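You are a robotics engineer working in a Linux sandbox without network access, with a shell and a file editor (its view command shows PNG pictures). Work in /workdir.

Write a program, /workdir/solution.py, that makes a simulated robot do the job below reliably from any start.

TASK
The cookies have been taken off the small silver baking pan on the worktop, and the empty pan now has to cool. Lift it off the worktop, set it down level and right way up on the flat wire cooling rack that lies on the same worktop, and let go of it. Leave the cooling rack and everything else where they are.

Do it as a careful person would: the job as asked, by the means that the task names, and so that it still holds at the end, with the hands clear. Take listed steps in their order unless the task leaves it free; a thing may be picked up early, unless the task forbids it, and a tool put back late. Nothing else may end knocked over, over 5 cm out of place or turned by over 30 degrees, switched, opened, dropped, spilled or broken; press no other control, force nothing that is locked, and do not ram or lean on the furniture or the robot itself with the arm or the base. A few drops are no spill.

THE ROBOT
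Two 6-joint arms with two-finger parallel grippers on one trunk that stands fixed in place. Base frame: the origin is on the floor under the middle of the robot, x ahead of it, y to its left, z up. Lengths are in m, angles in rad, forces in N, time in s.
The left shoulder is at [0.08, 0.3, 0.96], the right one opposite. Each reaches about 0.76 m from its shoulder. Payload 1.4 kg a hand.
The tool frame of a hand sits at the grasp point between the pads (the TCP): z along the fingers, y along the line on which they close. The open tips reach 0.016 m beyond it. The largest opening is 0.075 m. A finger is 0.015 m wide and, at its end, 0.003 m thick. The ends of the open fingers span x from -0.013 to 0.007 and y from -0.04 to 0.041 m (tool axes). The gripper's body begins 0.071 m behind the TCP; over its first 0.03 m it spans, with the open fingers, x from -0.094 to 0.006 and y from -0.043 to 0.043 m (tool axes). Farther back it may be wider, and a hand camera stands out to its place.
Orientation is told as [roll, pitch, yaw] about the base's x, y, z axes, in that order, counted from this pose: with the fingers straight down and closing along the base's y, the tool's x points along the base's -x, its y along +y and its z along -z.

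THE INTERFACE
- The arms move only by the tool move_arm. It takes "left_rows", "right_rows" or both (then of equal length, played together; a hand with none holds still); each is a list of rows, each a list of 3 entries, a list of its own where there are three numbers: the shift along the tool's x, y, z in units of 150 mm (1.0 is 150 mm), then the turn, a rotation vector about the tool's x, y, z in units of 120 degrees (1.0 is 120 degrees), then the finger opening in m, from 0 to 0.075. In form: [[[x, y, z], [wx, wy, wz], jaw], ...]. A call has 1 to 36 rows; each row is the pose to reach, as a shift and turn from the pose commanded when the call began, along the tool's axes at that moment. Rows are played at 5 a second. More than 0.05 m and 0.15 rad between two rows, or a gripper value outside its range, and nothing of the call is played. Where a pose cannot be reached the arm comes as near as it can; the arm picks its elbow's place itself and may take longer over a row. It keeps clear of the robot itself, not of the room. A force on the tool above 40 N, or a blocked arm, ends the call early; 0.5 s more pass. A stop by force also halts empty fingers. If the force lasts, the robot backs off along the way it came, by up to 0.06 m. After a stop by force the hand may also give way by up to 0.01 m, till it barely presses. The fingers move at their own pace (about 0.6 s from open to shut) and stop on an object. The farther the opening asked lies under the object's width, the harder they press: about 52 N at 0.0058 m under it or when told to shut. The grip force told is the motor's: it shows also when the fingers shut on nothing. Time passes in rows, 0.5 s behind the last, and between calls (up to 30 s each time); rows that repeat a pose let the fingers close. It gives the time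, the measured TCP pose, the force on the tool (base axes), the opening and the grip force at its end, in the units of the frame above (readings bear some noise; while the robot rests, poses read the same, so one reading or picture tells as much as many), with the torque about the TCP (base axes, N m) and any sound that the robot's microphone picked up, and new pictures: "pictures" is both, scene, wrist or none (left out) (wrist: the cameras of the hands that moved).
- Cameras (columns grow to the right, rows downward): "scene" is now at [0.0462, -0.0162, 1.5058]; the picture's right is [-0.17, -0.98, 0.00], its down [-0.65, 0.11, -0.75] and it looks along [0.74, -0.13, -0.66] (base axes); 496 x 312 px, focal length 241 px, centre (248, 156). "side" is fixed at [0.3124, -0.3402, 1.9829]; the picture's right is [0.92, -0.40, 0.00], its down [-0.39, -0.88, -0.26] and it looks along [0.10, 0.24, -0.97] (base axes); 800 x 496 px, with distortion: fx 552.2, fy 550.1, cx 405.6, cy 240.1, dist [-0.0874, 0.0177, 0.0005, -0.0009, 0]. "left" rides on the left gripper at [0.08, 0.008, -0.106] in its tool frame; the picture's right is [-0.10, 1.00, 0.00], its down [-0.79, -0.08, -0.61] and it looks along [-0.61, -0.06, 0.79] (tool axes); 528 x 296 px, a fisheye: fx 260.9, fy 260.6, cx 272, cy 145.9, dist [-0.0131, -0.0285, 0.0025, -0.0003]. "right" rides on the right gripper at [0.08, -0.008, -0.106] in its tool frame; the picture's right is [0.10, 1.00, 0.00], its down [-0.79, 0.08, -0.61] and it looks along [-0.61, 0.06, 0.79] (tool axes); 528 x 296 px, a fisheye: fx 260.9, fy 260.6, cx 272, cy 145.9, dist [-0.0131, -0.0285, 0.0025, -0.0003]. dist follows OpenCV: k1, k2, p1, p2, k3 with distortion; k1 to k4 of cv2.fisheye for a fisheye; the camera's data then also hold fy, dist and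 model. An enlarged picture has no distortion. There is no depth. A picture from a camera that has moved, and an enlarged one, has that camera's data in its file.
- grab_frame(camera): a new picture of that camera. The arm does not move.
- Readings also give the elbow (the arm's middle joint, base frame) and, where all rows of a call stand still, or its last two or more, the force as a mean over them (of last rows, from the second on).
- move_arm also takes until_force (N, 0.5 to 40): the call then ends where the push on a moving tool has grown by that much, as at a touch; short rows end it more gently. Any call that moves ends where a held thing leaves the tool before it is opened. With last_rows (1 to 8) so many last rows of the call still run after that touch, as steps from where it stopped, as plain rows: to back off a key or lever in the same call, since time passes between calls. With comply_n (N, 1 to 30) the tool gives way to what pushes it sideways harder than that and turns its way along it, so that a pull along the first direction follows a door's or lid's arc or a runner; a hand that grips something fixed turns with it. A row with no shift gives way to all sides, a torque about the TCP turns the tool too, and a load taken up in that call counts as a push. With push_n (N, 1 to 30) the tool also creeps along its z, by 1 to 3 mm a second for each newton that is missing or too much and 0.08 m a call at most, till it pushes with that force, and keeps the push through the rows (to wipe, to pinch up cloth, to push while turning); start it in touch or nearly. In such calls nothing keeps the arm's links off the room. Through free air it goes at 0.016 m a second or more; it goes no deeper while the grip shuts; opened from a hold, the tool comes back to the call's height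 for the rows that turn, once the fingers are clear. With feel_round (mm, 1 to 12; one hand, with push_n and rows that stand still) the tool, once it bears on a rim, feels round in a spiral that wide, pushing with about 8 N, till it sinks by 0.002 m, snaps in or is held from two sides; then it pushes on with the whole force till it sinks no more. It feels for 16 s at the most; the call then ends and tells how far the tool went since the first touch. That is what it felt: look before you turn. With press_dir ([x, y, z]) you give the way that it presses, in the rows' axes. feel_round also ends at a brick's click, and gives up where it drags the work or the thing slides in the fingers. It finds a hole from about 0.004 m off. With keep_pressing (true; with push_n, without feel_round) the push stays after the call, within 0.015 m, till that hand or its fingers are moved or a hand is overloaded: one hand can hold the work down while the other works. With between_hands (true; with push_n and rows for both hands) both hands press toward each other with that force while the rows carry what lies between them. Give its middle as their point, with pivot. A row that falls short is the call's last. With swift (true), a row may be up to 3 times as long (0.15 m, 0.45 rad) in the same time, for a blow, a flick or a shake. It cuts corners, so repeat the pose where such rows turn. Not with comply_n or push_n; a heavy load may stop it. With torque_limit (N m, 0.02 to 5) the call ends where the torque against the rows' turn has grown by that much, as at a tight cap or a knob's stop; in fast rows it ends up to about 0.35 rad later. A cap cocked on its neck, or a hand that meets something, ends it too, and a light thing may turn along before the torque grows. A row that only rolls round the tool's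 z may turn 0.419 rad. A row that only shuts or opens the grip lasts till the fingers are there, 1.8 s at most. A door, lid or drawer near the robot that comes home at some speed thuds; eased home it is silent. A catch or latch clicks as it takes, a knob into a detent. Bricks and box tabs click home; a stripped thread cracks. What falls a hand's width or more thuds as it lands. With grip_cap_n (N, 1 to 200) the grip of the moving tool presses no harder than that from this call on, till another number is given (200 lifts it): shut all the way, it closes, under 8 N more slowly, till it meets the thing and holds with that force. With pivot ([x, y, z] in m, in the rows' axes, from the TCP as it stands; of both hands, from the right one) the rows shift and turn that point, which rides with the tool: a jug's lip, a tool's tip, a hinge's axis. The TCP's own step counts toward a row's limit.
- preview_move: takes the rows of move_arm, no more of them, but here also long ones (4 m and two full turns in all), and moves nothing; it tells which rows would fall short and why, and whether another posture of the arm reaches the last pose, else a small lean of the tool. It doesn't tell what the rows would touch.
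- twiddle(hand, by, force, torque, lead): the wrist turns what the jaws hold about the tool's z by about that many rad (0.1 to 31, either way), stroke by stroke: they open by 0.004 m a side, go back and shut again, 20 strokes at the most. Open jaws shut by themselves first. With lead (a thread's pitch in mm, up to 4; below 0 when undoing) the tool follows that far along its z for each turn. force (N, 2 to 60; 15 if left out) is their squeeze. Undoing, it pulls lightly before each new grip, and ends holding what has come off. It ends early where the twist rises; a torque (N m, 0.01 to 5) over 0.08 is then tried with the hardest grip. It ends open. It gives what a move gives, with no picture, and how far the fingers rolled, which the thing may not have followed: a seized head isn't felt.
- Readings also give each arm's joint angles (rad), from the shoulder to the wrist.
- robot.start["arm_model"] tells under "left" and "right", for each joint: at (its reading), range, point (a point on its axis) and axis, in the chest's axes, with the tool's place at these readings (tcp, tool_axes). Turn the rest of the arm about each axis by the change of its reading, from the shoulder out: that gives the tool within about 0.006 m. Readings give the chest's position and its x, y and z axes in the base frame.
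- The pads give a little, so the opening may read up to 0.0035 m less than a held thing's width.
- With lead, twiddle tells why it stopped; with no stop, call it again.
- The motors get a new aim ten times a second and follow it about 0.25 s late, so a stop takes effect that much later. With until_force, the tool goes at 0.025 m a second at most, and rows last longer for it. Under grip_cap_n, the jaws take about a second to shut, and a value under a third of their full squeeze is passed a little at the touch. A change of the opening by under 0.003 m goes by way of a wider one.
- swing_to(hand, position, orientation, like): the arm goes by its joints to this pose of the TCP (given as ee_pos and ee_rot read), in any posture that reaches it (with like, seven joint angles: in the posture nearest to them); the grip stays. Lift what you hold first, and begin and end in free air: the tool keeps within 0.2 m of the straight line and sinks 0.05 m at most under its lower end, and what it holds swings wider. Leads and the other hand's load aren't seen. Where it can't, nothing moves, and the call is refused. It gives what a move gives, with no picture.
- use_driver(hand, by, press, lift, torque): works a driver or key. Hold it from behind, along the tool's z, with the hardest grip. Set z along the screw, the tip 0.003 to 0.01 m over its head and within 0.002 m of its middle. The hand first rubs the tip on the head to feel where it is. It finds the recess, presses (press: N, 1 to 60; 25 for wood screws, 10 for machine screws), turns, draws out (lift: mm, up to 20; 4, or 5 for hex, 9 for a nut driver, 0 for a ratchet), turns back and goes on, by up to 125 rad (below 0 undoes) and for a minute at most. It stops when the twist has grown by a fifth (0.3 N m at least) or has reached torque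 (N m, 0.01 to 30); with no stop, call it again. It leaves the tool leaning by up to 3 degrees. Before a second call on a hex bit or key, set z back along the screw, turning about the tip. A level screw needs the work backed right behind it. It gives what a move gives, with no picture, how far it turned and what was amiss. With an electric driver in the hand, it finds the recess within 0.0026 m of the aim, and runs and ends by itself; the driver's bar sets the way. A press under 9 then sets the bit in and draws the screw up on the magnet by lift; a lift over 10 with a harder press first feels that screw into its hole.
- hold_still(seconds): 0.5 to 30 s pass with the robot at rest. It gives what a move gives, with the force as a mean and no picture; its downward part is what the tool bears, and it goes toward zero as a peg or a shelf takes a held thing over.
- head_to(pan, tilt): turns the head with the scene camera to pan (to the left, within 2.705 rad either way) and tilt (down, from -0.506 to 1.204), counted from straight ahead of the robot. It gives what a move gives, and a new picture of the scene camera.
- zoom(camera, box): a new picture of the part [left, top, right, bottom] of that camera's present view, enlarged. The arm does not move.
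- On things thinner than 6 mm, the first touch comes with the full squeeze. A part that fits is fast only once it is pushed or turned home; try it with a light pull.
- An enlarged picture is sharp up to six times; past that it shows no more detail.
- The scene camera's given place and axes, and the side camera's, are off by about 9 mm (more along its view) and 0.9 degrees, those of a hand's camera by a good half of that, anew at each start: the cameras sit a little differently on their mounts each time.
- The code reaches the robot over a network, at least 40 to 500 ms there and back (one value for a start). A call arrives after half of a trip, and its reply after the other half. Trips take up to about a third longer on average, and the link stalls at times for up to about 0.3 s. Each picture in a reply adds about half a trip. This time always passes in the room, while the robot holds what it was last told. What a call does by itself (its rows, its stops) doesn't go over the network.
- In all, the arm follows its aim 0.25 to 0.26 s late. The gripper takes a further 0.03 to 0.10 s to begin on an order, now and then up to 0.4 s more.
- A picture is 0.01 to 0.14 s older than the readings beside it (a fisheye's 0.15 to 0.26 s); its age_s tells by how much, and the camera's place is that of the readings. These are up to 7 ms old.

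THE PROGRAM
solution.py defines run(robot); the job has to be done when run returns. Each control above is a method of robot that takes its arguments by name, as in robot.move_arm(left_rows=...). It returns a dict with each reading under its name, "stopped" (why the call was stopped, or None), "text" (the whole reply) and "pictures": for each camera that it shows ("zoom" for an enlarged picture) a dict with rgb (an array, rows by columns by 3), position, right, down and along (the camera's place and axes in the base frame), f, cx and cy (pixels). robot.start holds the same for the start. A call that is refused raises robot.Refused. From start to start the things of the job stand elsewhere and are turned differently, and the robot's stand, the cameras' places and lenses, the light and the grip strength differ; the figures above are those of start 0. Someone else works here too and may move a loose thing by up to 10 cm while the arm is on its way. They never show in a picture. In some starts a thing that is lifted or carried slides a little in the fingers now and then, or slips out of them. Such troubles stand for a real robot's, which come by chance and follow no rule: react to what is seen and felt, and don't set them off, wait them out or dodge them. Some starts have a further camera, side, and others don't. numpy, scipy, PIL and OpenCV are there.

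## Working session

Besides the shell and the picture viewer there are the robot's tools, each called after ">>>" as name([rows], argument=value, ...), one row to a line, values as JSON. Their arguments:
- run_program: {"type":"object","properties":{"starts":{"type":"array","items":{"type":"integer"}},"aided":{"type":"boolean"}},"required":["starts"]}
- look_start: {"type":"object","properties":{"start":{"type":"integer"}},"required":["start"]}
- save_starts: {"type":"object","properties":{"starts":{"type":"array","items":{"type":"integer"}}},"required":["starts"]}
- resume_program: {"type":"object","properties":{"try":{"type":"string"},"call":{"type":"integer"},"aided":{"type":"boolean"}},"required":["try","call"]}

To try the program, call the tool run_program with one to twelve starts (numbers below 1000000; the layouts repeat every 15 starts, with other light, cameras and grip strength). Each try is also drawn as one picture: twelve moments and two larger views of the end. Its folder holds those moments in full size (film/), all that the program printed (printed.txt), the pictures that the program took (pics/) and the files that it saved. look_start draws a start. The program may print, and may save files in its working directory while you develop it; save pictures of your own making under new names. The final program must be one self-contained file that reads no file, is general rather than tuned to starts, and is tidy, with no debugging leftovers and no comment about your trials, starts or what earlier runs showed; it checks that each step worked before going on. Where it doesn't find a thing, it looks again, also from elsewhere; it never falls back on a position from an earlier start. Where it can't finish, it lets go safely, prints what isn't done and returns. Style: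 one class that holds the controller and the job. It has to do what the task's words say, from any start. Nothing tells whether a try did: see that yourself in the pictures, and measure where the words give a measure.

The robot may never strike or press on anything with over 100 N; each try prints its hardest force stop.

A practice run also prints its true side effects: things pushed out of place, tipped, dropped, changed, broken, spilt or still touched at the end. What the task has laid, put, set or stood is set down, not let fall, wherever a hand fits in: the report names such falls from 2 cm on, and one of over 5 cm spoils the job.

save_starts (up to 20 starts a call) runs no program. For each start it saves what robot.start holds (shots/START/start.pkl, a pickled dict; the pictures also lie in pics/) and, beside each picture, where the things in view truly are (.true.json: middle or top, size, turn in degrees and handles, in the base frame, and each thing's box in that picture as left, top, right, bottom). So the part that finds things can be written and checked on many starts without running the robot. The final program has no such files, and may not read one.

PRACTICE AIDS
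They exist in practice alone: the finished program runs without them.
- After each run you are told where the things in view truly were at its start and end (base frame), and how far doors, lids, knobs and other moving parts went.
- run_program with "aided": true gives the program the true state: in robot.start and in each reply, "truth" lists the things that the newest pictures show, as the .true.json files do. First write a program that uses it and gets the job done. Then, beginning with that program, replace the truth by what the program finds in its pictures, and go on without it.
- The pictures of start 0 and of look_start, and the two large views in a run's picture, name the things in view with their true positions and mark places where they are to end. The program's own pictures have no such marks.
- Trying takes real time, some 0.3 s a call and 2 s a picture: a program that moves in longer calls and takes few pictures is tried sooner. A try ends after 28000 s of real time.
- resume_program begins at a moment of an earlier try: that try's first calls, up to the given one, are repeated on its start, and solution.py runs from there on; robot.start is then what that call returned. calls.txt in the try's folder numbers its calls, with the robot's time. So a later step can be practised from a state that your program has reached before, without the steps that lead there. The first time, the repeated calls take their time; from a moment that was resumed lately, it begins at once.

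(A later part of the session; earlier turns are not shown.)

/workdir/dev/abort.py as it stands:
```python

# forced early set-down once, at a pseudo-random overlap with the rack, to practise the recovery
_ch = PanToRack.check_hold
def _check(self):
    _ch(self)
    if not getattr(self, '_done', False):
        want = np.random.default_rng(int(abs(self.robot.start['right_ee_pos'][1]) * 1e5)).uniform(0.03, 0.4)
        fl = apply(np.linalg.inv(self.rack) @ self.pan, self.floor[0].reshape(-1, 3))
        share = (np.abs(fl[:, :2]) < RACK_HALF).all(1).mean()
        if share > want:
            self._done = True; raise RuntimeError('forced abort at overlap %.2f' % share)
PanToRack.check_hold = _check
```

```bash
cd /workdir; python3 dev/brief.py 022; python3 dev/show.py runs/022_start1000 lift carry | head -50
```

```text
runs/022_start1000
   29 survey pan [ 507. -212.  915.] rel [ -48. -308.] 86 tilt 3.1 q 0.64 0.60 | 0.32 0.03 room -310
   grip right long lean 7
   174 moved_rack [23.5 22.2] [29.  5.] MOVED
   wrist q min 0.47 0.28 0.27 | held a 36..39 bk -9..2 al 3 gf 57 looks 22 | carry foot 19..29 tilt<=6; last foot 17
   488 survey pan [602.  77. 914.] rel [  6. -24.] 135 tilt 0.3 q 0.56 0.47 | 0.57 0.51 room -42
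   grip right long lean 23
   wrist q min 0.40 0.22 0.29 | held a 38..40 bk -7..-3 al 3 gf 57 looks 11 | carry foot 32..45 tilt<=4; last foot 18
   757 survey pan [576.  99. 914.] rel [-21.  -1.] 172 tilt 0.7 q 0.56 0.47 | 0.55 0.47 room 18
29 survey pan [ 506.8 -212.2  914.9] 86 tilt 3.1 q 0.64 0.60 0.38 36 rack [554.5  95.5] q 0.32 0.03 0 cpu 2.3 scans [12.2 10.5]
   room -310
31 grip right [ 0.  97.8] lean 7 cpu 1.2
126 lift     a 38 out -0.0 al -0.6 bk  0.2 q 0.54 0.46 0.36 n12 nose -0.2 roll  1.5 low  -0 gap 6.9 gf 57 Fz  1 | err [ 6.  9. -1.] yaw -2 tilt 3 foot  -1
141 lift     a 38 out  0.3 al -0.2 bk  0.6 q 0.57 0.46 0.35 n12 nose -3.3 roll  0.3 low  -2 gap 6.9 gf 57 Fz -6 | err [ 7. 10. -1.] yaw -1 tilt 1 foot   0
155 lift     a 38 out -0.4 al -0.2 bk  0.5 q 0.57 0.41 0.37 n12 nose -0.2 roll -1.4 low  19 gap 6.9 gf 58 Fz -4 | err [ 7. 10.  1.] yaw -2 tilt 4 foot  11
169 lift     a 38 out -0.2 al  0.2 bk  1.8 q 0.55 0.43 0.37 n12 nose  1.3 roll -0.7 low  27 gap 6.9 gf 57 Fz -4 | err [ 8. 11.  0.] yaw -2 tilt 4 foot  19
174 moved_rack [23.5 22.2] [29.  5.] 0 MOVED
188 carry    a 38 out  0.4 al  0.4 bk  1.5 q 0.52 0.34 0.37 n12 nose  1.6 roll  0.2 low  34 gap 6.9 gf 57 Fz -3 | err [ 8. 10. -1.] yaw -2 tilt 5 foot  26
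203 carry    a 38 out -0.1 al -0.3 bk  1.2 q 0.51 0.34 0.37 n13 nose  1.2 roll -0.3 low  30 gap 6.9 gf 58 Fz -5 | err [ 7. 10. -2.] yaw -2 tilt 5 foot  24
218 carry    a 37 out  0.4 al -0.4 bk -1.1 q 0.47 0.35 0.35 n12 nose  2.4 roll -0.6 low  34 gap 6.7 gf 58 Fz -4 | err [ 6.  9. -3.] yaw -2 tilt 6 foot  27
233 carry    a 37 out  0.1 al -0.1 bk -0.7 q 0.48 0.32 0.34 n12 nose  1.3 roll  0.4 low  32 gap 6.7 gf 57 Fz -4 | err [ 6.  9. -4.] yaw -2 tilt 5 foot  28
248 carry    a 37 out  0.1 al -0.0 bk  0.1 q 0.50 0.37 0.36 n13 nose  1.0 roll  0.5 low  32 gap 6.7 gf 58 Fz -3 | err [ 7. 10. -4.] yaw -3 tilt 4 foot  29
263 carry    a 37 out  0.6 al -0.5 bk  0.4 q 0.55 0.35 0.33 n12 nose  1.6 roll -0.3 low  34 gap 6.7 gf 57 Fz -1 | err [ 7. 11. -2.] yaw -2 tilt 5 foot  28
278 carry    a 37 out -0.2 al -1.4 bk  0.4 q 0.54 0.33 0.34 n12 nose  0.6 roll -0.0 low  31 gap 6.7 gf 57 Fz -2 | err [ 7.  8. -2.] yaw -3 tilt 3 foot  25
293 carry    a 36 out -0.8 al -1.9 bk -1.0 q 0.53 0.28 0.35 n12 nose  0.1 roll  0.7 low  26 gap 6.7 gf 57 Fz -4 | err [5. 8. 1.] yaw -2 tilt 2 foot  21
307 carry    a 37 out  0.2 al -1.7 bk -3.6 q 0.51 0.31 0.34 n12 nose  0.5 roll -0.6 low  37 gap 6.7 gf 58 Fz -3 | err [4. 6. 2.] yaw -3 tilt 4 foot  27
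322 carry    a 37 out  0.6 al -1.6 bk -2.4 q 0.56 0.37 0.32 n12 nose  0.5 roll -1.3 low  31 gap 6.7 gf 56 Fz -2 | err [5. 8. 2.] yaw -3 tilt 4 foot  23
337 carry    a 38 out  0.3 al -2.7 bk -4.9 q 0.56 0.43 0.35 n12 nose  0.2 roll -0.0 low  32 gap 6.7 gf 56 Fz -3 | err [2. 6. 4.] yaw -3 tilt 3 foot  22
352 carry    a 38 out  0.2 al -2.6 bk -3.8 q 0.53 0.39 0.35 n12 nose  0.8 roll -0.2 low  30 gap 6.7 gf 57 Fz -3 | err [3. 6. 4.] yaw -3 tilt 3 foot  19
367 carry    a 37 out  0.5 al -2.6 bk -4.8 q 0.53 0.49 0.33 n12 nose  1.7 roll -0.2 low  38 gap 6.7 gf 58 Fz -3 | err [2. 6. 7.] yaw -3 tilt 4 foot  24
382 carry    a 38 out  0.1 al -2.5 bk -7.3 q 0.55 0.52 0.32 n12 nose  0.4 roll -0.5 low  37 gap 6.7 gf 57 Fz -4 | err [0. 5. 7.] yaw -2 tilt 4 foot  19
384 carried to [-30.   0.] 134
388 moved_rack [5.1 5.1] [-1.  1.] 0 
488 survey pan [602.1  77.  914. ] 136 tilt 0.3 q 0.56 0.47 0.39 36 rack [596.  101.1] q 0.57 0.51 1 cpu 2.2 scans [ 2.1 10.6  9.8]
   room -42
490 grip right [ 0.  97.8] lean 23 cpu 1.1
565 lift     a 38 out  0.1 al  0.3 bk -2.7 q 0.45 0.27 0.30 n14 nose -0.1 roll  0.1 low  27 gap 6.9 gf 57 Fz  1 | err [10. -3. 10.] yaw  0 tilt 0 foot  18
580 lift     a 38 out  0.4 al  0.2 bk -3.2 q 0.45 0.25 0.29 n14 nose -1.2 roll -0.2 low  28 gap 6.9 gf 57 Fz -4 | err [11. -4. 10.] yaw  0 tilt 1 foot  18
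594 lift     a 39 out  0.1 al  0.6 bk -3.8 q 0.43 0.26 0.32 n14 nose -1.7 roll -0.3 low  29 gap 6.9 gf 57 Fz -5 | err [10. -3. 12.] yaw  0 tilt 2 foot  17
608 lift     a 39 out  0.4 al  1.2 bk -3.9 q 0.43 0.24 0.31 n14 nose -1.3 roll -0.3 low  33 gap 6.9 gf 57 Fz -3 | err [10. -3. 12.] yaw -0 tilt 1 foot  21
622 lift     a 40 out  0.3 al  2.4 bk -6.4 q 0.47 0.30 0.29 n14 nose -0.5 roll -0.3 low  42 gap 6.9 gf 57 Fz -3 | err [ 9. -4. 13.] yaw  1 tilt 1 foot  29
627 moved_rack [8.4 8.4] [-1.  5.] -1 
641 carry    a 40 out -0.1 al  3.2 bk -6.5 q 0.47 0.36 0.31 n14 nose  2.0 roll -0.6 low  48 gap 6.9 gf 57 Fz -2 | err [ 6. -3. 13.] yaw  1 tilt 3 foot  32
656 carry    a 39 out  0.9 al  2.6 bk -5.7 q 0.48 0.46 0.33 n14 nose  3.5 roll -0.4 low  61 gap 6.9 gf 57 Fz -4 | err [ 7. -2. 13.] yaw  2 tilt 4 foot  45
671 carry    a 40 out  2.7 al  2.5 bk -4.1 q 0.48 0.47 0.33 n14 nose  1.5 roll -0.0 low  54 gap 6.9 gf 57 Fz -4 | err [ 8.  1. 13.] yaw  1 tilt 2 foot  36
686 carry    a 40 out  1.5 al  2.1 bk -4.8 q 0.49 0.44 0.32 n14 nose  1.2 roll -0.1 low  54 gap 6.9 gf 57 Fz -4 | err [ 9.  0. 12.] yaw  1 tilt 2 foot  36
688 carried to [-30.   0.] 172
692 moved_rack [6.7 6.7] [-1.  3.] -1 
757 survey pan [576.2  99.2 913.8] 173 tilt 0.7 q 0.56 0.47 0.31 36 rack [597.  100.4] q 0.55 0.47 1 cpu 2.6 scans [2.3 8.6 7.5]
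   room 18
```

```bash
cd /workdir; cat dev/main.py dev/wrap.py > solution.py
```

```text
(no output)
```

>>> run_program(starts=[1011,1012,1013,1014,1015,1016,1017,1018], aided=true)

```text
start 1011: the program ran to its end; ended at 95 s after 54 calls; force stops 0; side effects: none; picture: runs/023_start1011/film.png
truly, at the start (base frame, m): small baking pan middle [0.532, -0.114, 0.922], turned 163.0 degrees; cooling rack top [0.56, 0.214, 0.928], turned -2.0 degrees; dish cloth middle [0.602, 0.558, 0.911], its own corners [[0.433, 0.717, 0.911], [0.444, 0.412, 0.912], [0.752, 0.411, 0.911], [0.741, 0.715, 0.911]], 100% lying open; mini oven door middle [0.667, -0.401, 1.053], turned to -0.0 degrees (shut 0.0, open 88.0); cooling rack middle [0.56, 0.214, 0.919], turned -2.0 degrees; right supply cupboard cupboard door middle [0.465, -0.475, 0.515], turned to 0.0 degrees (shut 0.0, open 94.0)
truly, at the end (base frame, m): small baking pan middle [0.568, 0.205, 0.94], turned -178.0 degrees; cooling rack top [0.56, 0.214, 0.928], turned -2.0 degrees; dish cloth middle [0.602, 0.558, 0.911], its own corners [[0.433, 0.717, 0.911], [0.444, 0.412, 0.912], [0.752, 0.411, 0.911], [0.741, 0.715, 0.911]], 100% lying open; cooling rack middle [0.56, 0.214, 0.919], turned -2.0 degrees; mini oven door middle [0.667, -0.401, 1.053], turned to -0.0 degrees (shut 0.0, open 88.0); mini oven timer dial middle [0.653, -0.622, 1.004], turned to -0.0 degrees (shut 0.0, open 270.0); mini oven temperature dial middle [0.653, -0.622, 1.102], turned to -0.0 degrees (shut 0.0, open 270.0)
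truly, parts that move: mini oven door turns from 0 (shut) to 88 (open) degrees: -0 at the start, -0 to -0 on the way, -0 at the end; right supply cupboard cupboard door turns from 0 (shut) to 94 (open) degrees: 0 at the start, 0 to 0 on the way, 0 at the end; mini oven timer dial turns from 0 (shut) to 270 (open) degrees: -0 at the start, -0 to -0 on the way, -0 at the end; mini oven temperature dial turns from 0 (shut) to 270 (open) degrees: -0 at the start, -0 to -0 on the way, -0 at the end; left supply cupboard cupboard door turns from 0 (shut) to 94 (open) degrees: 0 at the start, 0 to 0 on the way, 0 at the end; top supply cupboard drawer slides from 0 (shut) to 475 (open) mm: 0 at the start, 0 to 0 on the way, 0 at the end; second supply cupboard drawer slides from 0 (shut) to 475 (open) mm: 0 at the start, 0 to 0 on the way, 0 at the end
Done: the pan lies level on the cooling rack and the hands are clear.

start 1012: the program ran to its end; ended at 237 s after 139 calls; force stops 0; side effects: none; picture: runs/023_start1012/film.png
truly, at the start (base frame, m): small baking pan middle [0.534, -0.229, 0.922], turned -91.0 degrees; cooling rack top [0.575, 0.061, 0.928], turned -2.0 degrees; dish cloth middle [0.602, 0.458, 0.911], its own corners [[0.433, 0.617, 0.911], [0.444, 0.312, 0.912], [0.752, 0.311, 0.911], [0.741, 0.615, 0.911]], 100% lying open; cooling rack middle [0.575, 0.061, 0.919], turned -2.0 degrees; top supply cupboard drawer middle [0.663, 0.328, 0.787], slid to 0.0 (shut 0.0, open 0.475); left supply cupboard cupboard door middle [0.465, -0.168, 0.515], turned to 0.0 degrees (shut 0.0, open 94.0); second supply cupboard drawer middle [0.663, 0.328, 0.641], slid to 0.0 (shut 0.0, open 0.475); mini oven door middle [0.667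, -0.501, 1.053], turned to -0.0 degrees (shut 0.0, open 88.0)
truly, at the end (base frame, m): small baking pan middle [0.544, 0.056, 0.94], turned -8.0 degrees; cooling rack top [0.576, 0.061, 0.928], turned -2.0 degrees; dish cloth middle [0.602, 0.458, 0.911], its own corners [[0.433, 0.617, 0.911], [0.444, 0.312, 0.912], [0.752, 0.311, 0.911], [0.741, 0.615, 0.911]], 100% lying open; mini oven door middle [0.667, -0.501, 1.053], turned to -0.0 degrees (shut 0.0, open 88.0)
truly, parts that move: top supply cupboard drawer slides from 0 (shut) to 475 (open) mm: 0 at the start, 0 to 0 on the way, 0 at the end; left supply cupboard cupboard door turns from 0 (shut) to 94 (open) degrees: 0 at the start, 0 to 0 on the way, 0 at the end; second supply cupboard drawer slides from 0 (shut) to 475 (open) mm: 0 at the start, 0 to 0 on the way, 0 at the end; mini oven door turns from 0 (shut) to 88 (open) degrees: -0 at the start, -0 to -0 on the way, -0 at the end
Starting afresh: the pan is sliding in the fingers.
Done: the pan lies level on the cooling rack and the hands are clear.

start 1013: the program ran to its end; ended at 151 s after 104 calls; force stops 0; side effects: none; picture: runs/023_start1013/film.png
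truly, at the start (base frame, m): small baking pan middle [0.565, -0.095, 0.922], turned 82.0 degrees; cooling rack top [0.59, 0.238, 0.928], turned 0.0 degrees; cooling rack middle [0.59, 0.238, 0.919], turned 0.0 degrees; mini oven door middle [0.667, -0.351, 1.053], turned to -0.0 degrees (shut 0.0, open 88.0); top supply cupboard drawer middle [0.663, 0.478, 0.787], slid to 0.0 (shut 0.0, open 0.475); right supply cupboard cupboard door middle [0.465, -0.425, 0.515], turned to 0.0 degrees (shut 0.0, open 94.0); dish cloth middle [0.602, 0.608, 0.911], its own corners [[0.433, 0.767, 0.911], [0.444, 0.462, 0.912], [0.752, 0.461, 0.911], [0.741, 0.765, 0.911]], 100% lying open
truly, at the end (base frame, m): small baking pan middle [0.596, 0.229, 0.94], turned -179.0 degrees; cooling rack top [0.593, 0.235, 0.928], turned -1.0 degrees; dish cloth middle [0.602, 0.608, 0.911], its own corners [[0.433, 0.767, 0.911], [0.444, 0.462, 0.912], [0.752, 0.461, 0.911], [0.741, 0.765, 0.911]], 100% lying open; cooling rack middle [0.593, 0.235, 0.919], turned -1.0 degrees; mini oven timer dial middle [0.653, -0.572, 1.004], turned to -0.0 degrees (shut 0.0, open 270.0); mini oven door middle [0.667, -0.351, 1.053], turned to -0.0 degrees (shut 0.0, open 88.0); mini oven temperature dial middle [0.653, -0.572, 1.102], turned to -0.0 degrees (shut 0.0, open 270.0)
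truly, parts that move: mini oven door turns from 0 (shut) to 88 (open) degrees: -0 at the start, -0 to -0 on the way, -0 at the end; top supply cupboard drawer slides from 0 (shut) to 475 (open) mm: 0 at the start, 0 to 0 on the way, 0 at the end; right supply cupboard cupboard door turns from 0 (shut) to 94 (open) degrees: 0 at the start, 0 to 0 on the way, 0 at the end; mini oven timer dial turns from 0 (shut) to 270 (open) degrees: -0 at the start, -0 to -0 on the way, -0 at the end; mini oven temperature dial turns from 0 (shut) to 270 (open) degrees: -0 at the start, -0 to -0 on the way, -0 at the end; left supply cupboard cupboard door turns from 0 (shut) to 94 (open) degrees: 0 at the start, 0 to 0 on the way, 0 at the end; second supply cupboard drawer slides from 0 (shut) to 475 (open) mm: 0 at the start, 0 to 0 on the way, 0 at the end
Done: the pan lies level on the cooling rack and the hands are clear.

start 1014: the program ran to its end; ended at 105 s after 65 calls; force stops 0; side effects: none; picture: runs/023_start1014/film.png
truly, at the start (base frame, m): small baking pan middle [0.53, -0.221, 0.922], turned -92.0 degrees; cooling rack top [0.555, 0.184, 0.928], turned 90.0 degrees; cooling rack middle [0.555, 0.184, 0.919], turned 90.0 degrees; top supply cupboard drawer middle [0.663, 0.428, 0.787], slid to 0.0 (shut 0.0, open 0.475); dish cloth middle [0.602, 0.558, 0.911], its own corners [[0.433, 0.717, 0.911], [0.444, 0.412, 0.912], [0.752, 0.411, 0.911], [0.741, 0.715, 0.911]], 100% lying open; mini oven door middle [0.667, -0.401, 1.053], turned to -0.0 degrees (shut 0.0, open 88.0); right supply cupboard cupboard door middle [0.465, -0.475, 0.515], turned to 0.0 degrees (shut 0.0, open 94.0); second supply cupboard drawer middle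 [0.663, 0.428, 0.641], slid to 0.0 (shut 0.0, open 0.475)
truly, at the end (base frame, m): small baking pan middle [0.557, 0.162, 0.94], turned -83.0 degrees; cooling rack top [0.555, 0.184, 0.928], turned 90.0 degrees; dish cloth middle [0.602, 0.558, 0.911], its own corners [[0.433, 0.717, 0.911], [0.444, 0.412, 0.912], [0.752, 0.411, 0.911], [0.741, 0.715, 0.911]], 100% lying open; cooling rack middle [0.555, 0.184, 0.919], turned 90.0 degrees; mini oven door middle [0.667, -0.401, 1.053], turned to -0.0 degrees (shut 0.0, open 88.0); mini oven timer dial middle [0.653, -0.622, 1.004], turned to -0.0 degrees (shut 0.0, open 270.0); mini oven temperature dial middle [0.653, -0.622, 1.102], turned to -0.0 degrees (shut 0.0, open 270.0)
truly, parts that move: top supply cupboard drawer slides from 0 (shut) to 475 (open) mm: 0 at the start, 0 to 0 on the way, 0 at the end; mini oven door turns from 0 (shut) to 88 (open) degrees: -0 at the start, -0 to -0 on the way, -0 at the end; right supply cupboard cupboard door turns from 0 (shut) to 94 (open) degrees: 0 at the start, 0 to 0 on the way, 0 at the end; second supply cupboard drawer slides from 0 (shut) to 475 (open) mm: 0 at the start, 0 to 0 on the way, 0 at the end; mini oven timer dial turns from 0 (shut) to 270 (open) degrees: -0 at the start, -0 to -0 on the way, -0 at the end; mini oven temperature dial turns from 0 (shut) to 270 (open) degrees: -0 at the start, -0 to -0 on the way, -0 at the end
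Done: the pan lies level on the cooling rack and the hands are clear.

start 1015: the program ran to its end; ended at 179 s after 100 calls; force stops 0; side effects: none; picture: runs/023_start1015/film.png
truly, at the start (base frame, m): small baking pan middle [0.532, -0.213, 0.922], turned -93.0 degrees; cooling rack top [0.59, 0.102, 0.928], turned 0.0 degrees; cooling rack middle [0.59, 0.102, 0.919], turned 0.0 degrees; dish cloth middle [0.602, 0.508, 0.911], its own corners [[0.433, 0.667, 0.911], [0.444, 0.362, 0.912], [0.752, 0.361, 0.911], [0.741, 0.665, 0.911]], 100% lying open; top supply cupboard drawer middle [0.663, 0.378, 0.787], slid to 0.0 (shut 0.0, open 0.475); mini oven door middle [0.667, -0.451, 1.053], turned to -0.0 degrees (shut 0.0, open 88.0); left supply cupboard cupboard door middle [0.465, -0.118, 0.515], turned to 0.0 degrees (shut 0.0, open 94.0); second supply cupboard drawer middle [0.663, 0.378, 0.641], slid to 0.0 (shut 0.0, open 0.475)
truly, at the end (base frame, m): small baking pan middle [0.583, 0.098, 0.94], turned -6.0 degrees; cooling rack top [0.59, 0.102, 0.928], turned 0.0 degrees; dish cloth middle [0.602, 0.508, 0.911], its own corners [[0.433, 0.667, 0.911], [0.444, 0.362, 0.912], [0.752, 0.361, 0.911], [0.741, 0.665, 0.911]], 100% lying open; mini oven door middle [0.667, -0.451, 1.053], turned to -0.0 degrees (shut 0.0, open 88.0)
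truly, parts that move: top supply cupboard drawer slides from 0 (shut) to 475 (open) mm: 0 at the start, 0 to 0 on the way, 0 at the end; mini oven door turns from 0 (shut) to 88 (open) degrees: -0 at the start, -0 to -0 on the way, -0 at the end; left supply cupboard cupboard door turns from 0 (shut) to 94 (open) degrees: 0 at the start, 0 to 0 on the way, 0 at the end; second supply cupboard drawer slides from 0 (shut) to 475 (open) mm: 0 at the start, 0 to 0 on the way, 0 at the end
Done: the pan lies level on the cooling rack and the hands are clear.

start 1016: the program ran to its end; ended at 97 s after 54 calls; force stops 0; side effects: none; picture: runs/023_start1016/film.png
truly, at the start (base frame, m): small baking pan middle [0.504, -0.248, 0.922], turned -90.0 degrees; cooling rack top [0.552, 0.147, 0.928], turned 71.0 degrees; cooling rack middle [0.552, 0.147, 0.919], turned 71.0 degrees; mini oven door middle [0.667, -0.351, 1.053], turned to -0.0 degrees (shut 0.0, open 88.0); top supply cupboard drawer middle [0.663, 0.478, 0.787], slid to 0.0 (shut 0.0, open 0.475); right supply cupboard cupboard door middle [0.465, -0.425, 0.515], turned to 0.0 degrees (shut 0.0, open 94.0); dish cloth middle [0.602, 0.608, 0.911], its own corners [[0.433, 0.767, 0.911], [0.444, 0.462, 0.912], [0.752, 0.461, 0.911], [0.741, 0.765, 0.911]], 100% lying open
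truly, at the end (base frame, m): small baking pan middle [0.546, 0.115, 0.94], turned -105.0 degrees; cooling rack top [0.552, 0.147, 0.928], turned 71.0 degrees; dish cloth middle [0.602, 0.608, 0.911], its own corners [[0.433, 0.767, 0.911], [0.444, 0.462, 0.912], [0.752, 0.461, 0.911], [0.741, 0.765, 0.911]], 100% lying open; mini oven timer dial middle [0.653, -0.572, 1.004], turned to -0.0 degrees (shut 0.0, open 270.0); mini oven door middle [0.667, -0.351, 1.053], turned to -0.0 degrees (shut 0.0, open 88.0); mini oven temperature dial middle [0.653, -0.572, 1.102], turned to -0.0 degrees (shut 0.0, open 270.0); cooling rack middle [0.552, 0.147, 0.919], turned 71.0 degrees
truly, parts that move: mini oven door turns from 0 (shut) to 88 (open) degrees: -0 at the start, -0 to -0 on the way, -0 at the end; top supply cupboard drawer slides from 0 (shut) to 475 (open) mm: 0 at the start, 0 to 0 on the way, 0 at the end; right supply cupboard cupboard door turns from 0 (shut) to 94 (open) degrees: 0 at the start, 0 to 0 on the way, 0 at the end; mini oven timer dial turns from 0 (shut) to 270 (open) degrees: -0 at the start, -0 to -0 on the way, -0 at the end; mini oven temperature dial turns from 0 (shut) to 270 (open) degrees: -0 at the start, -0 to -0 on the way, -0 at the end
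Done: the pan lies level on the cooling rack and the hands are clear.

start 1017: the program ran to its end; ended at 159 s after 94 calls; force stops 0; side effects: none; picture: runs/023_start1017/film.png
truly, at the start (base frame, m): small baking pan middle [0.654, -0.121, 0.922], turned 18.0 degrees; cooling rack top [0.59, 0.196, 0.928], turned 0.0 degrees; cooling rack middle [0.59, 0.196, 0.919], turned 0.0 degrees; top supply cupboard drawer middle [0.663, 0.428, 0.787], slid to 0.0 (shut 0.0, open 0.475); dish cloth middle [0.602, 0.558, 0.911], its own corners [[0.433, 0.717, 0.911], [0.444, 0.412, 0.912], [0.752, 0.411, 0.911], [0.741, 0.715, 0.911]], 100% lying open; mini oven door middle [0.667, -0.401, 1.053], turned to -0.0 degrees (shut 0.0, open 88.0); right supply cupboard cupboard door middle [0.465, -0.475, 0.515], turned to 0.0 degrees (shut 0.0, open 94.0); second supply cupboard drawer middle [0.663, 0.428, 0.641], slid to 0.0 (shut 0.0, open 0.475)
truly, at the end (base frame, m): small baking pan middle [0.601, 0.193, 0.94], turned -4.0 degrees; cooling rack top [0.593, 0.196, 0.928], turned 0.0 degrees; dish cloth middle [0.602, 0.558, 0.911], its own corners [[0.433, 0.717, 0.911], [0.444, 0.412, 0.912], [0.752, 0.411, 0.911], [0.741, 0.715, 0.911]], 100% lying open; mini oven door middle [0.667, -0.401, 1.053], turned to -0.0 degrees (shut 0.0, open 88.0); cooling rack middle [0.593, 0.196, 0.919], turned 0.0 degrees; mini oven timer dial middle [0.653, -0.622, 1.004], turned to -0.0 degrees (shut 0.0, open 270.0); mini oven temperature dial middle [0.653, -0.622, 1.102], turned to -0.0 degrees (shut 0.0, open 270.0)
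truly, parts that move: top supply cupboard drawer slides from 0 (shut) to 475 (open) mm: 0 at the start, 0 to 0 on the way, 0 at the end; mini oven door turns from 0 (shut) to 88 (open) degrees: -0 at the start, -0 to -0 on the way, -0 at the end; right supply cupboard cupboard door turns from 0 (shut) to 94 (open) degrees: 0 at the start, 0 to 0 on the way, 0 at the end; second supply cupboard drawer slides from 0 (shut) to 475 (open) mm: 0 at the start, 0 to 0 on the way, 0 at the end; mini oven timer dial turns from 0 (shut) to 270 (open) degrees: -0 at the start, -0 to -0 on the way, -0 at the end; mini oven temperature dial turns from 0 (shut) to 270 (open) degrees: -0 at the start, -0 to -0 on the way, -0 at the end; left supply cupboard cupboard door turns from 0 (shut) to 94 (open) degrees: 0 at the start, 0 to 0 on the way, 0 at the end
Done: the pan lies level on the cooling rack and the hands are clear.

start 1018: the program ran to its end; ended at 226 s after 144 calls; force stops 0; side effects: none; picture: runs/023_start1018/film.png
truly, at the start (base frame, m): small baking pan middle [0.549, -0.145, 0.922], turned 80.0 degrees; cooling rack top [0.59, 0.163, 0.928], turned 0.0 degrees; cooling rack middle [0.59, 0.163, 0.919], turned 0.0 degrees; top supply cupboard drawer middle [0.663, 0.428, 0.787], slid to 0.0 (shut 0.0, open 0.475); dish cloth middle [0.602, 0.558, 0.911], its own corners [[0.433, 0.717, 0.911], [0.444, 0.412, 0.912], [0.752, 0.411, 0.911], [0.741, 0.715, 0.911]], 100% lying open; mini oven door middle [0.667, -0.401, 1.053], turned to -0.0 degrees (shut 0.0, open 88.0); right supply cupboard cupboard door middle [0.465, -0.475, 0.515], turned to 0.0 degrees (shut 0.0, open 94.0); second supply cupboard drawer middle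 [0.663, 0.428, 0.641], slid to 0.0 (shut 0.0, open 0.475)
truly, at the end (base frame, m): small baking pan middle [0.596, 0.162, 0.94], turned 177.0 degrees; cooling rack top [0.59, 0.163, 0.928], turned 0.0 degrees; dish cloth middle [0.602, 0.558, 0.911], its own corners [[0.433, 0.717, 0.911], [0.444, 0.412, 0.912], [0.752, 0.411, 0.911], [0.741, 0.715, 0.911]], 100% lying open; mini oven door middle [0.667, -0.401, 1.053], turned to -0.0 degrees (shut 0.0, open 88.0); mini oven timer dial middle [0.653, -0.622, 1.004], turned to -0.0 degrees (shut 0.0, open 270.0); mini oven temperature dial middle [0.653, -0.622, 1.102], turned to -0.0 degrees (shut 0.0, open 270.0)
truly, parts that move: top supply cupboard drawer slides from 0 (shut) to 475 (open) mm: 0 at the start, 0 to 0 on the way, 0 at the end; mini oven door turns from 0 (shut) to 88 (open) degrees: -0 at the start, -0 to -0 on the way, -0 at the end; right supply cupboard cupboard door turns from 0 (shut) to 94 (open) degrees: 0 at the start, 0 to 0 on the way, 0 at the end; second supply cupboard drawer slides from 0 (shut) to 475 (open) mm: 0 at the start, 0 to 0 on the way, 0 at the end; mini oven timer dial turns from 0 (shut) to 270 (open) degrees: -0 at the start, -0 to -0 on the way, -0 at the end; mini oven temperature dial turns from 0 (shut) to 270 (open) degrees: -0 at the start, -0 to -0 on the way, -0 at the end; left supply cupboard cupboard door turns from 0 (shut) to 94 (open) degrees: 0 at the start, 0 to 0 on the way, 0 at the end
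Done: the pan lies level on the cooling rack and the hands are clear.
```

```bash
cd /workdir; python3 dev/brief.py 023
```

```text
runs/023_start1011
   26 survey pan [522. -99. 900.] rel [ -13. -327.] 165 tilt 1.2 q 0.62 0.46 | 0.51 0.47 room -318
   grip left short lean 0
   wrist q min 0.49 0.34 0.29 | held a 38..49 bk -10..-5 al 9 gf 56 looks 17 | carry foot 34..42 tilt<=2; last foot 17
   383 survey pan [556. 222. 913.] rel [10. -7.] 3 tilt 1.0 q 0.56 0.49 | 0.55 0.51 room 19
runs/023_start1012
   27 survey pan [ 529. -234.  897.] rel [ -27. -292.] 91 tilt 0.7 q 0.62 0.54 | 0.54 0.48 room -290
   grip right long lean 0
   wrist q min 0.52 0.25 0.29 | held a 38..40 bk -9..-1 al 1 gf 53 looks 15 | carry foot 30..34 tilt<=3; last foot 18
   378 survey pan [588.   3. 911.] rel [ 17. -54.] 114 tilt 0.3 q 0.56 0.50 | 0.56 0.50 room -71
   grip right long lean 7
   521 SLIDE a 40 -> 54 foot 0.925
   535 SLIDE a 54 -> 62 foot 0.928
   wrist q min 0.49 0.27 0.08 | held a 37..62 bk -6..-5 al 1 gf 53 looks 7 | carry foot 15..18 tilt<=9; last foot 18
   587 survey pan [593.   9. 911.] rel [ 23. -48.] 119 tilt 0.3 q 0.55 0.42 | 0.56 0.51 room -67
   grip right long lean 15
   741 SLIDE a 40 -> 50 foot 0.926
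   wrist q min 0.44 0.23 0.28 | held a 38..57 bk -6..2 al 2 gf 53 looks 15 | carry foot 16..43 tilt<=7; last foot 17
   915 survey pan [543.  53. 910.] rel [-30.  -6.] 174 tilt 0.2 q 0.59 0.52 | 0.56 0.53 room 17
runs/023_start1013
   27 survey pan [569. -98. 906.] rel [ -27. -332.] 82 tilt 0.2 q 0.61 0.53 | 0.53 0.49 room -339
   grip left long lean 0
   wrist q min 0.43 0.27 0.27 | held a 37..42 bk -7..-1 al 2 gf 60 looks 19 | carry foot 38..52 tilt<=2; last foot 18
   415 survey pan [610. 237. 923.] rel [8. 2.] 136 tilt 1.0 q 0.56 0.43 | 0.53 0.46 room -20
   grip left short lean 7
   wrist q min 0.35 0.27 0.25 | held a 37..41 bk -9..0 al 7 gf 60 looks 12 | carry foot 26..34 tilt<=4; last foot 17
   702 survey pan [608. 227. 924.] rel [ 5. -4.] 1 tilt 1.5 q 0.48 0.34 | 0.52 0.48 room 25
runs/023_start1014
   27 survey pan [ 525. -220.  898.] rel [-405.   18.] -1 tilt 1.1 q 0.61 0.53 | 0.52 0.47 room -335
   grip right long lean 23
   wrist q min 0.47 0.38 0.27 | held a 41..43 bk -13..-7 al 7 gf 52 looks 19 | carry foot 21..33 tilt<=6; last foot 18
   445 survey pan [550. 166. 912.] rel [-20.  -3.] 7 tilt 0.6 q 0.61 0.53 | 0.52 0.47 room 17
runs/023_start1015
   27 survey pan [ 528. -225.  908.] rel [ -57. -315.] 87 tilt 1.1 q 0.62 0.48 | 0.53 0.47 room -316
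   grip right long lean 0
   wrist q min 0.45 0.28 0.25 | held a 39..42 bk -12..-5 al 3 gf 57 looks 17 | carry foot 34..41 tilt<=2; last foot 17
   392 survey pan [562.  97. 926.] rel [-21.   7.] 136 tilt 0.7 q 0.58 0.44 | 0.56 0.51 room -25
   grip left short lean 7
   wrist q min 0.42 0.22 0.24 | held a 38..42 bk -11..-2 al 2 gf 57 looks 11 | carry foot 41..48 tilt<=4; last foot 17
   661 survey pan [580.  87. 924.] rel [-5. -3.] 174 tilt 0.5 q 0.54 0.45 | 0.56 0.49 room 19
runs/023_start1016
   27 survey pan [ 496. -252.  903.] rel [-388.  -82.] 19 tilt 0.4 q 0.64 0.59 | 0.54 0.48 room -334
   grip right long lean 23
   wrist q min 0.48 0.29 0.22 | held a 38..42 bk -8..-5 al 4 gf 56 looks 17 | carry foot 28..41 tilt<=2; last foot 18
   383 survey pan [542. 112. 921.] rel [-30.  -7.] 5 tilt 0.4 q 0.60 0.55 | 0.59 0.57 room 17
runs/023_start1017
   27 survey pan [ 662. -132.  908.] rel [  65. -317.] 17 tilt 0.2 q 0.59 0.50 | 0.53 0.49 room -312
   grip right short lean 23
   wrist q min 0.42 0.27 0.15 | held a 38..41 bk -9..-3 al 9 gf 54 looks 16 | carry foot 32..41 tilt<=3; last foot 17
   376 survey pan [609. 199. 927.] rel [10. 14.] 5 tilt 0.6 q 0.53 0.42 | 0.54 0.51 room 10
   grip left short lean 0
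   wrist q min 0.39 0.28 0.19 | held a 38..39 bk -1..1 al 2 gf 54 looks 9 | carry foot 34..37 tilt<=1; last foot 17
   615 survey pan [614. 185. 924.] rel [10. -2.] 175 tilt 1.1 q 0.54 0.46 | 0.51 0.48 room 22
runs/023_start1018
   27 survey pan [ 537. -134.  924.] rel [ -45. -308.] 80 tilt 1.2 q 0.58 0.52 | 0.53 0.46 room -316
   grip right long lean 7
   wrist q min 0.50 0.17 0.28 | held a 35..39 bk -1..8 al 4 gf 54 looks 19 | carry foot 28..50 tilt<=3; last foot 16
   431 survey pan [594. 178. 944.] rel [18.  4.] 134 tilt 0.9 q 0.56 0.42 | 0.55 0.50 room -22
   grip left short lean 0
   wrist q min 0.41 0.28 0.26 | held a 36..45 bk -7..-2 al 5 gf 54 looks 13 | carry foot 23..37 tilt<=4; last foot 18
   724 survey pan [586. 166. 943.] rel [ 9. -8.] 169 tilt 1.6 q 0.59 0.51 | 0.55 0.49 room 5
   grip left short lean 0
   wrist q min 0.48 0.30 0.27 | held a 37..46 bk -10..-5 al 1 gf 54 looks 10 | carry foot 37..51 tilt<=3; last foot 18
   974 survey pan [584. 174. 945.] rel [8. 0.] -2 tilt 1.6 q 0.53 0.48 | 0.59 0.55 room 28
```

```bash
cd /workdir; ls runs | tail -12; sed -i 's/uniform(0.03, 0.4)/uniform(0.1, 0.55)/' dev/abort.py; cat dev/main.py dev/wrap.py dev/abort.py > solution.py; python3 -c "import ast;ast.parse(open('solution.py').read())"; grep -n "def raised\|def fit_pan\|ASLANT" dev/main.py
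```

```text
021_start1003
021_start1005
021_start1010
022_start1000
023_start1011
023_start1012
023_start1013
023_start1014
023_start1015
023_start1016
023_start1017
023_start1018
47:ASLANT = (0.17, 0, 0), (-0.17, 0, 0), (0, 0.13, 0), (0, -0.13, 0)  # turns of a pan that rests on an edge
351:    def raised(pan, rack):
515:            tries = [(flat, 0.012, 0.045)] + [(flat @ frame(turn=turn), 0.016, 0.06) for turn in ASLANT]
752:    def fit_pan(self, view, tries, proof, pivot=np.eye(4)):
```

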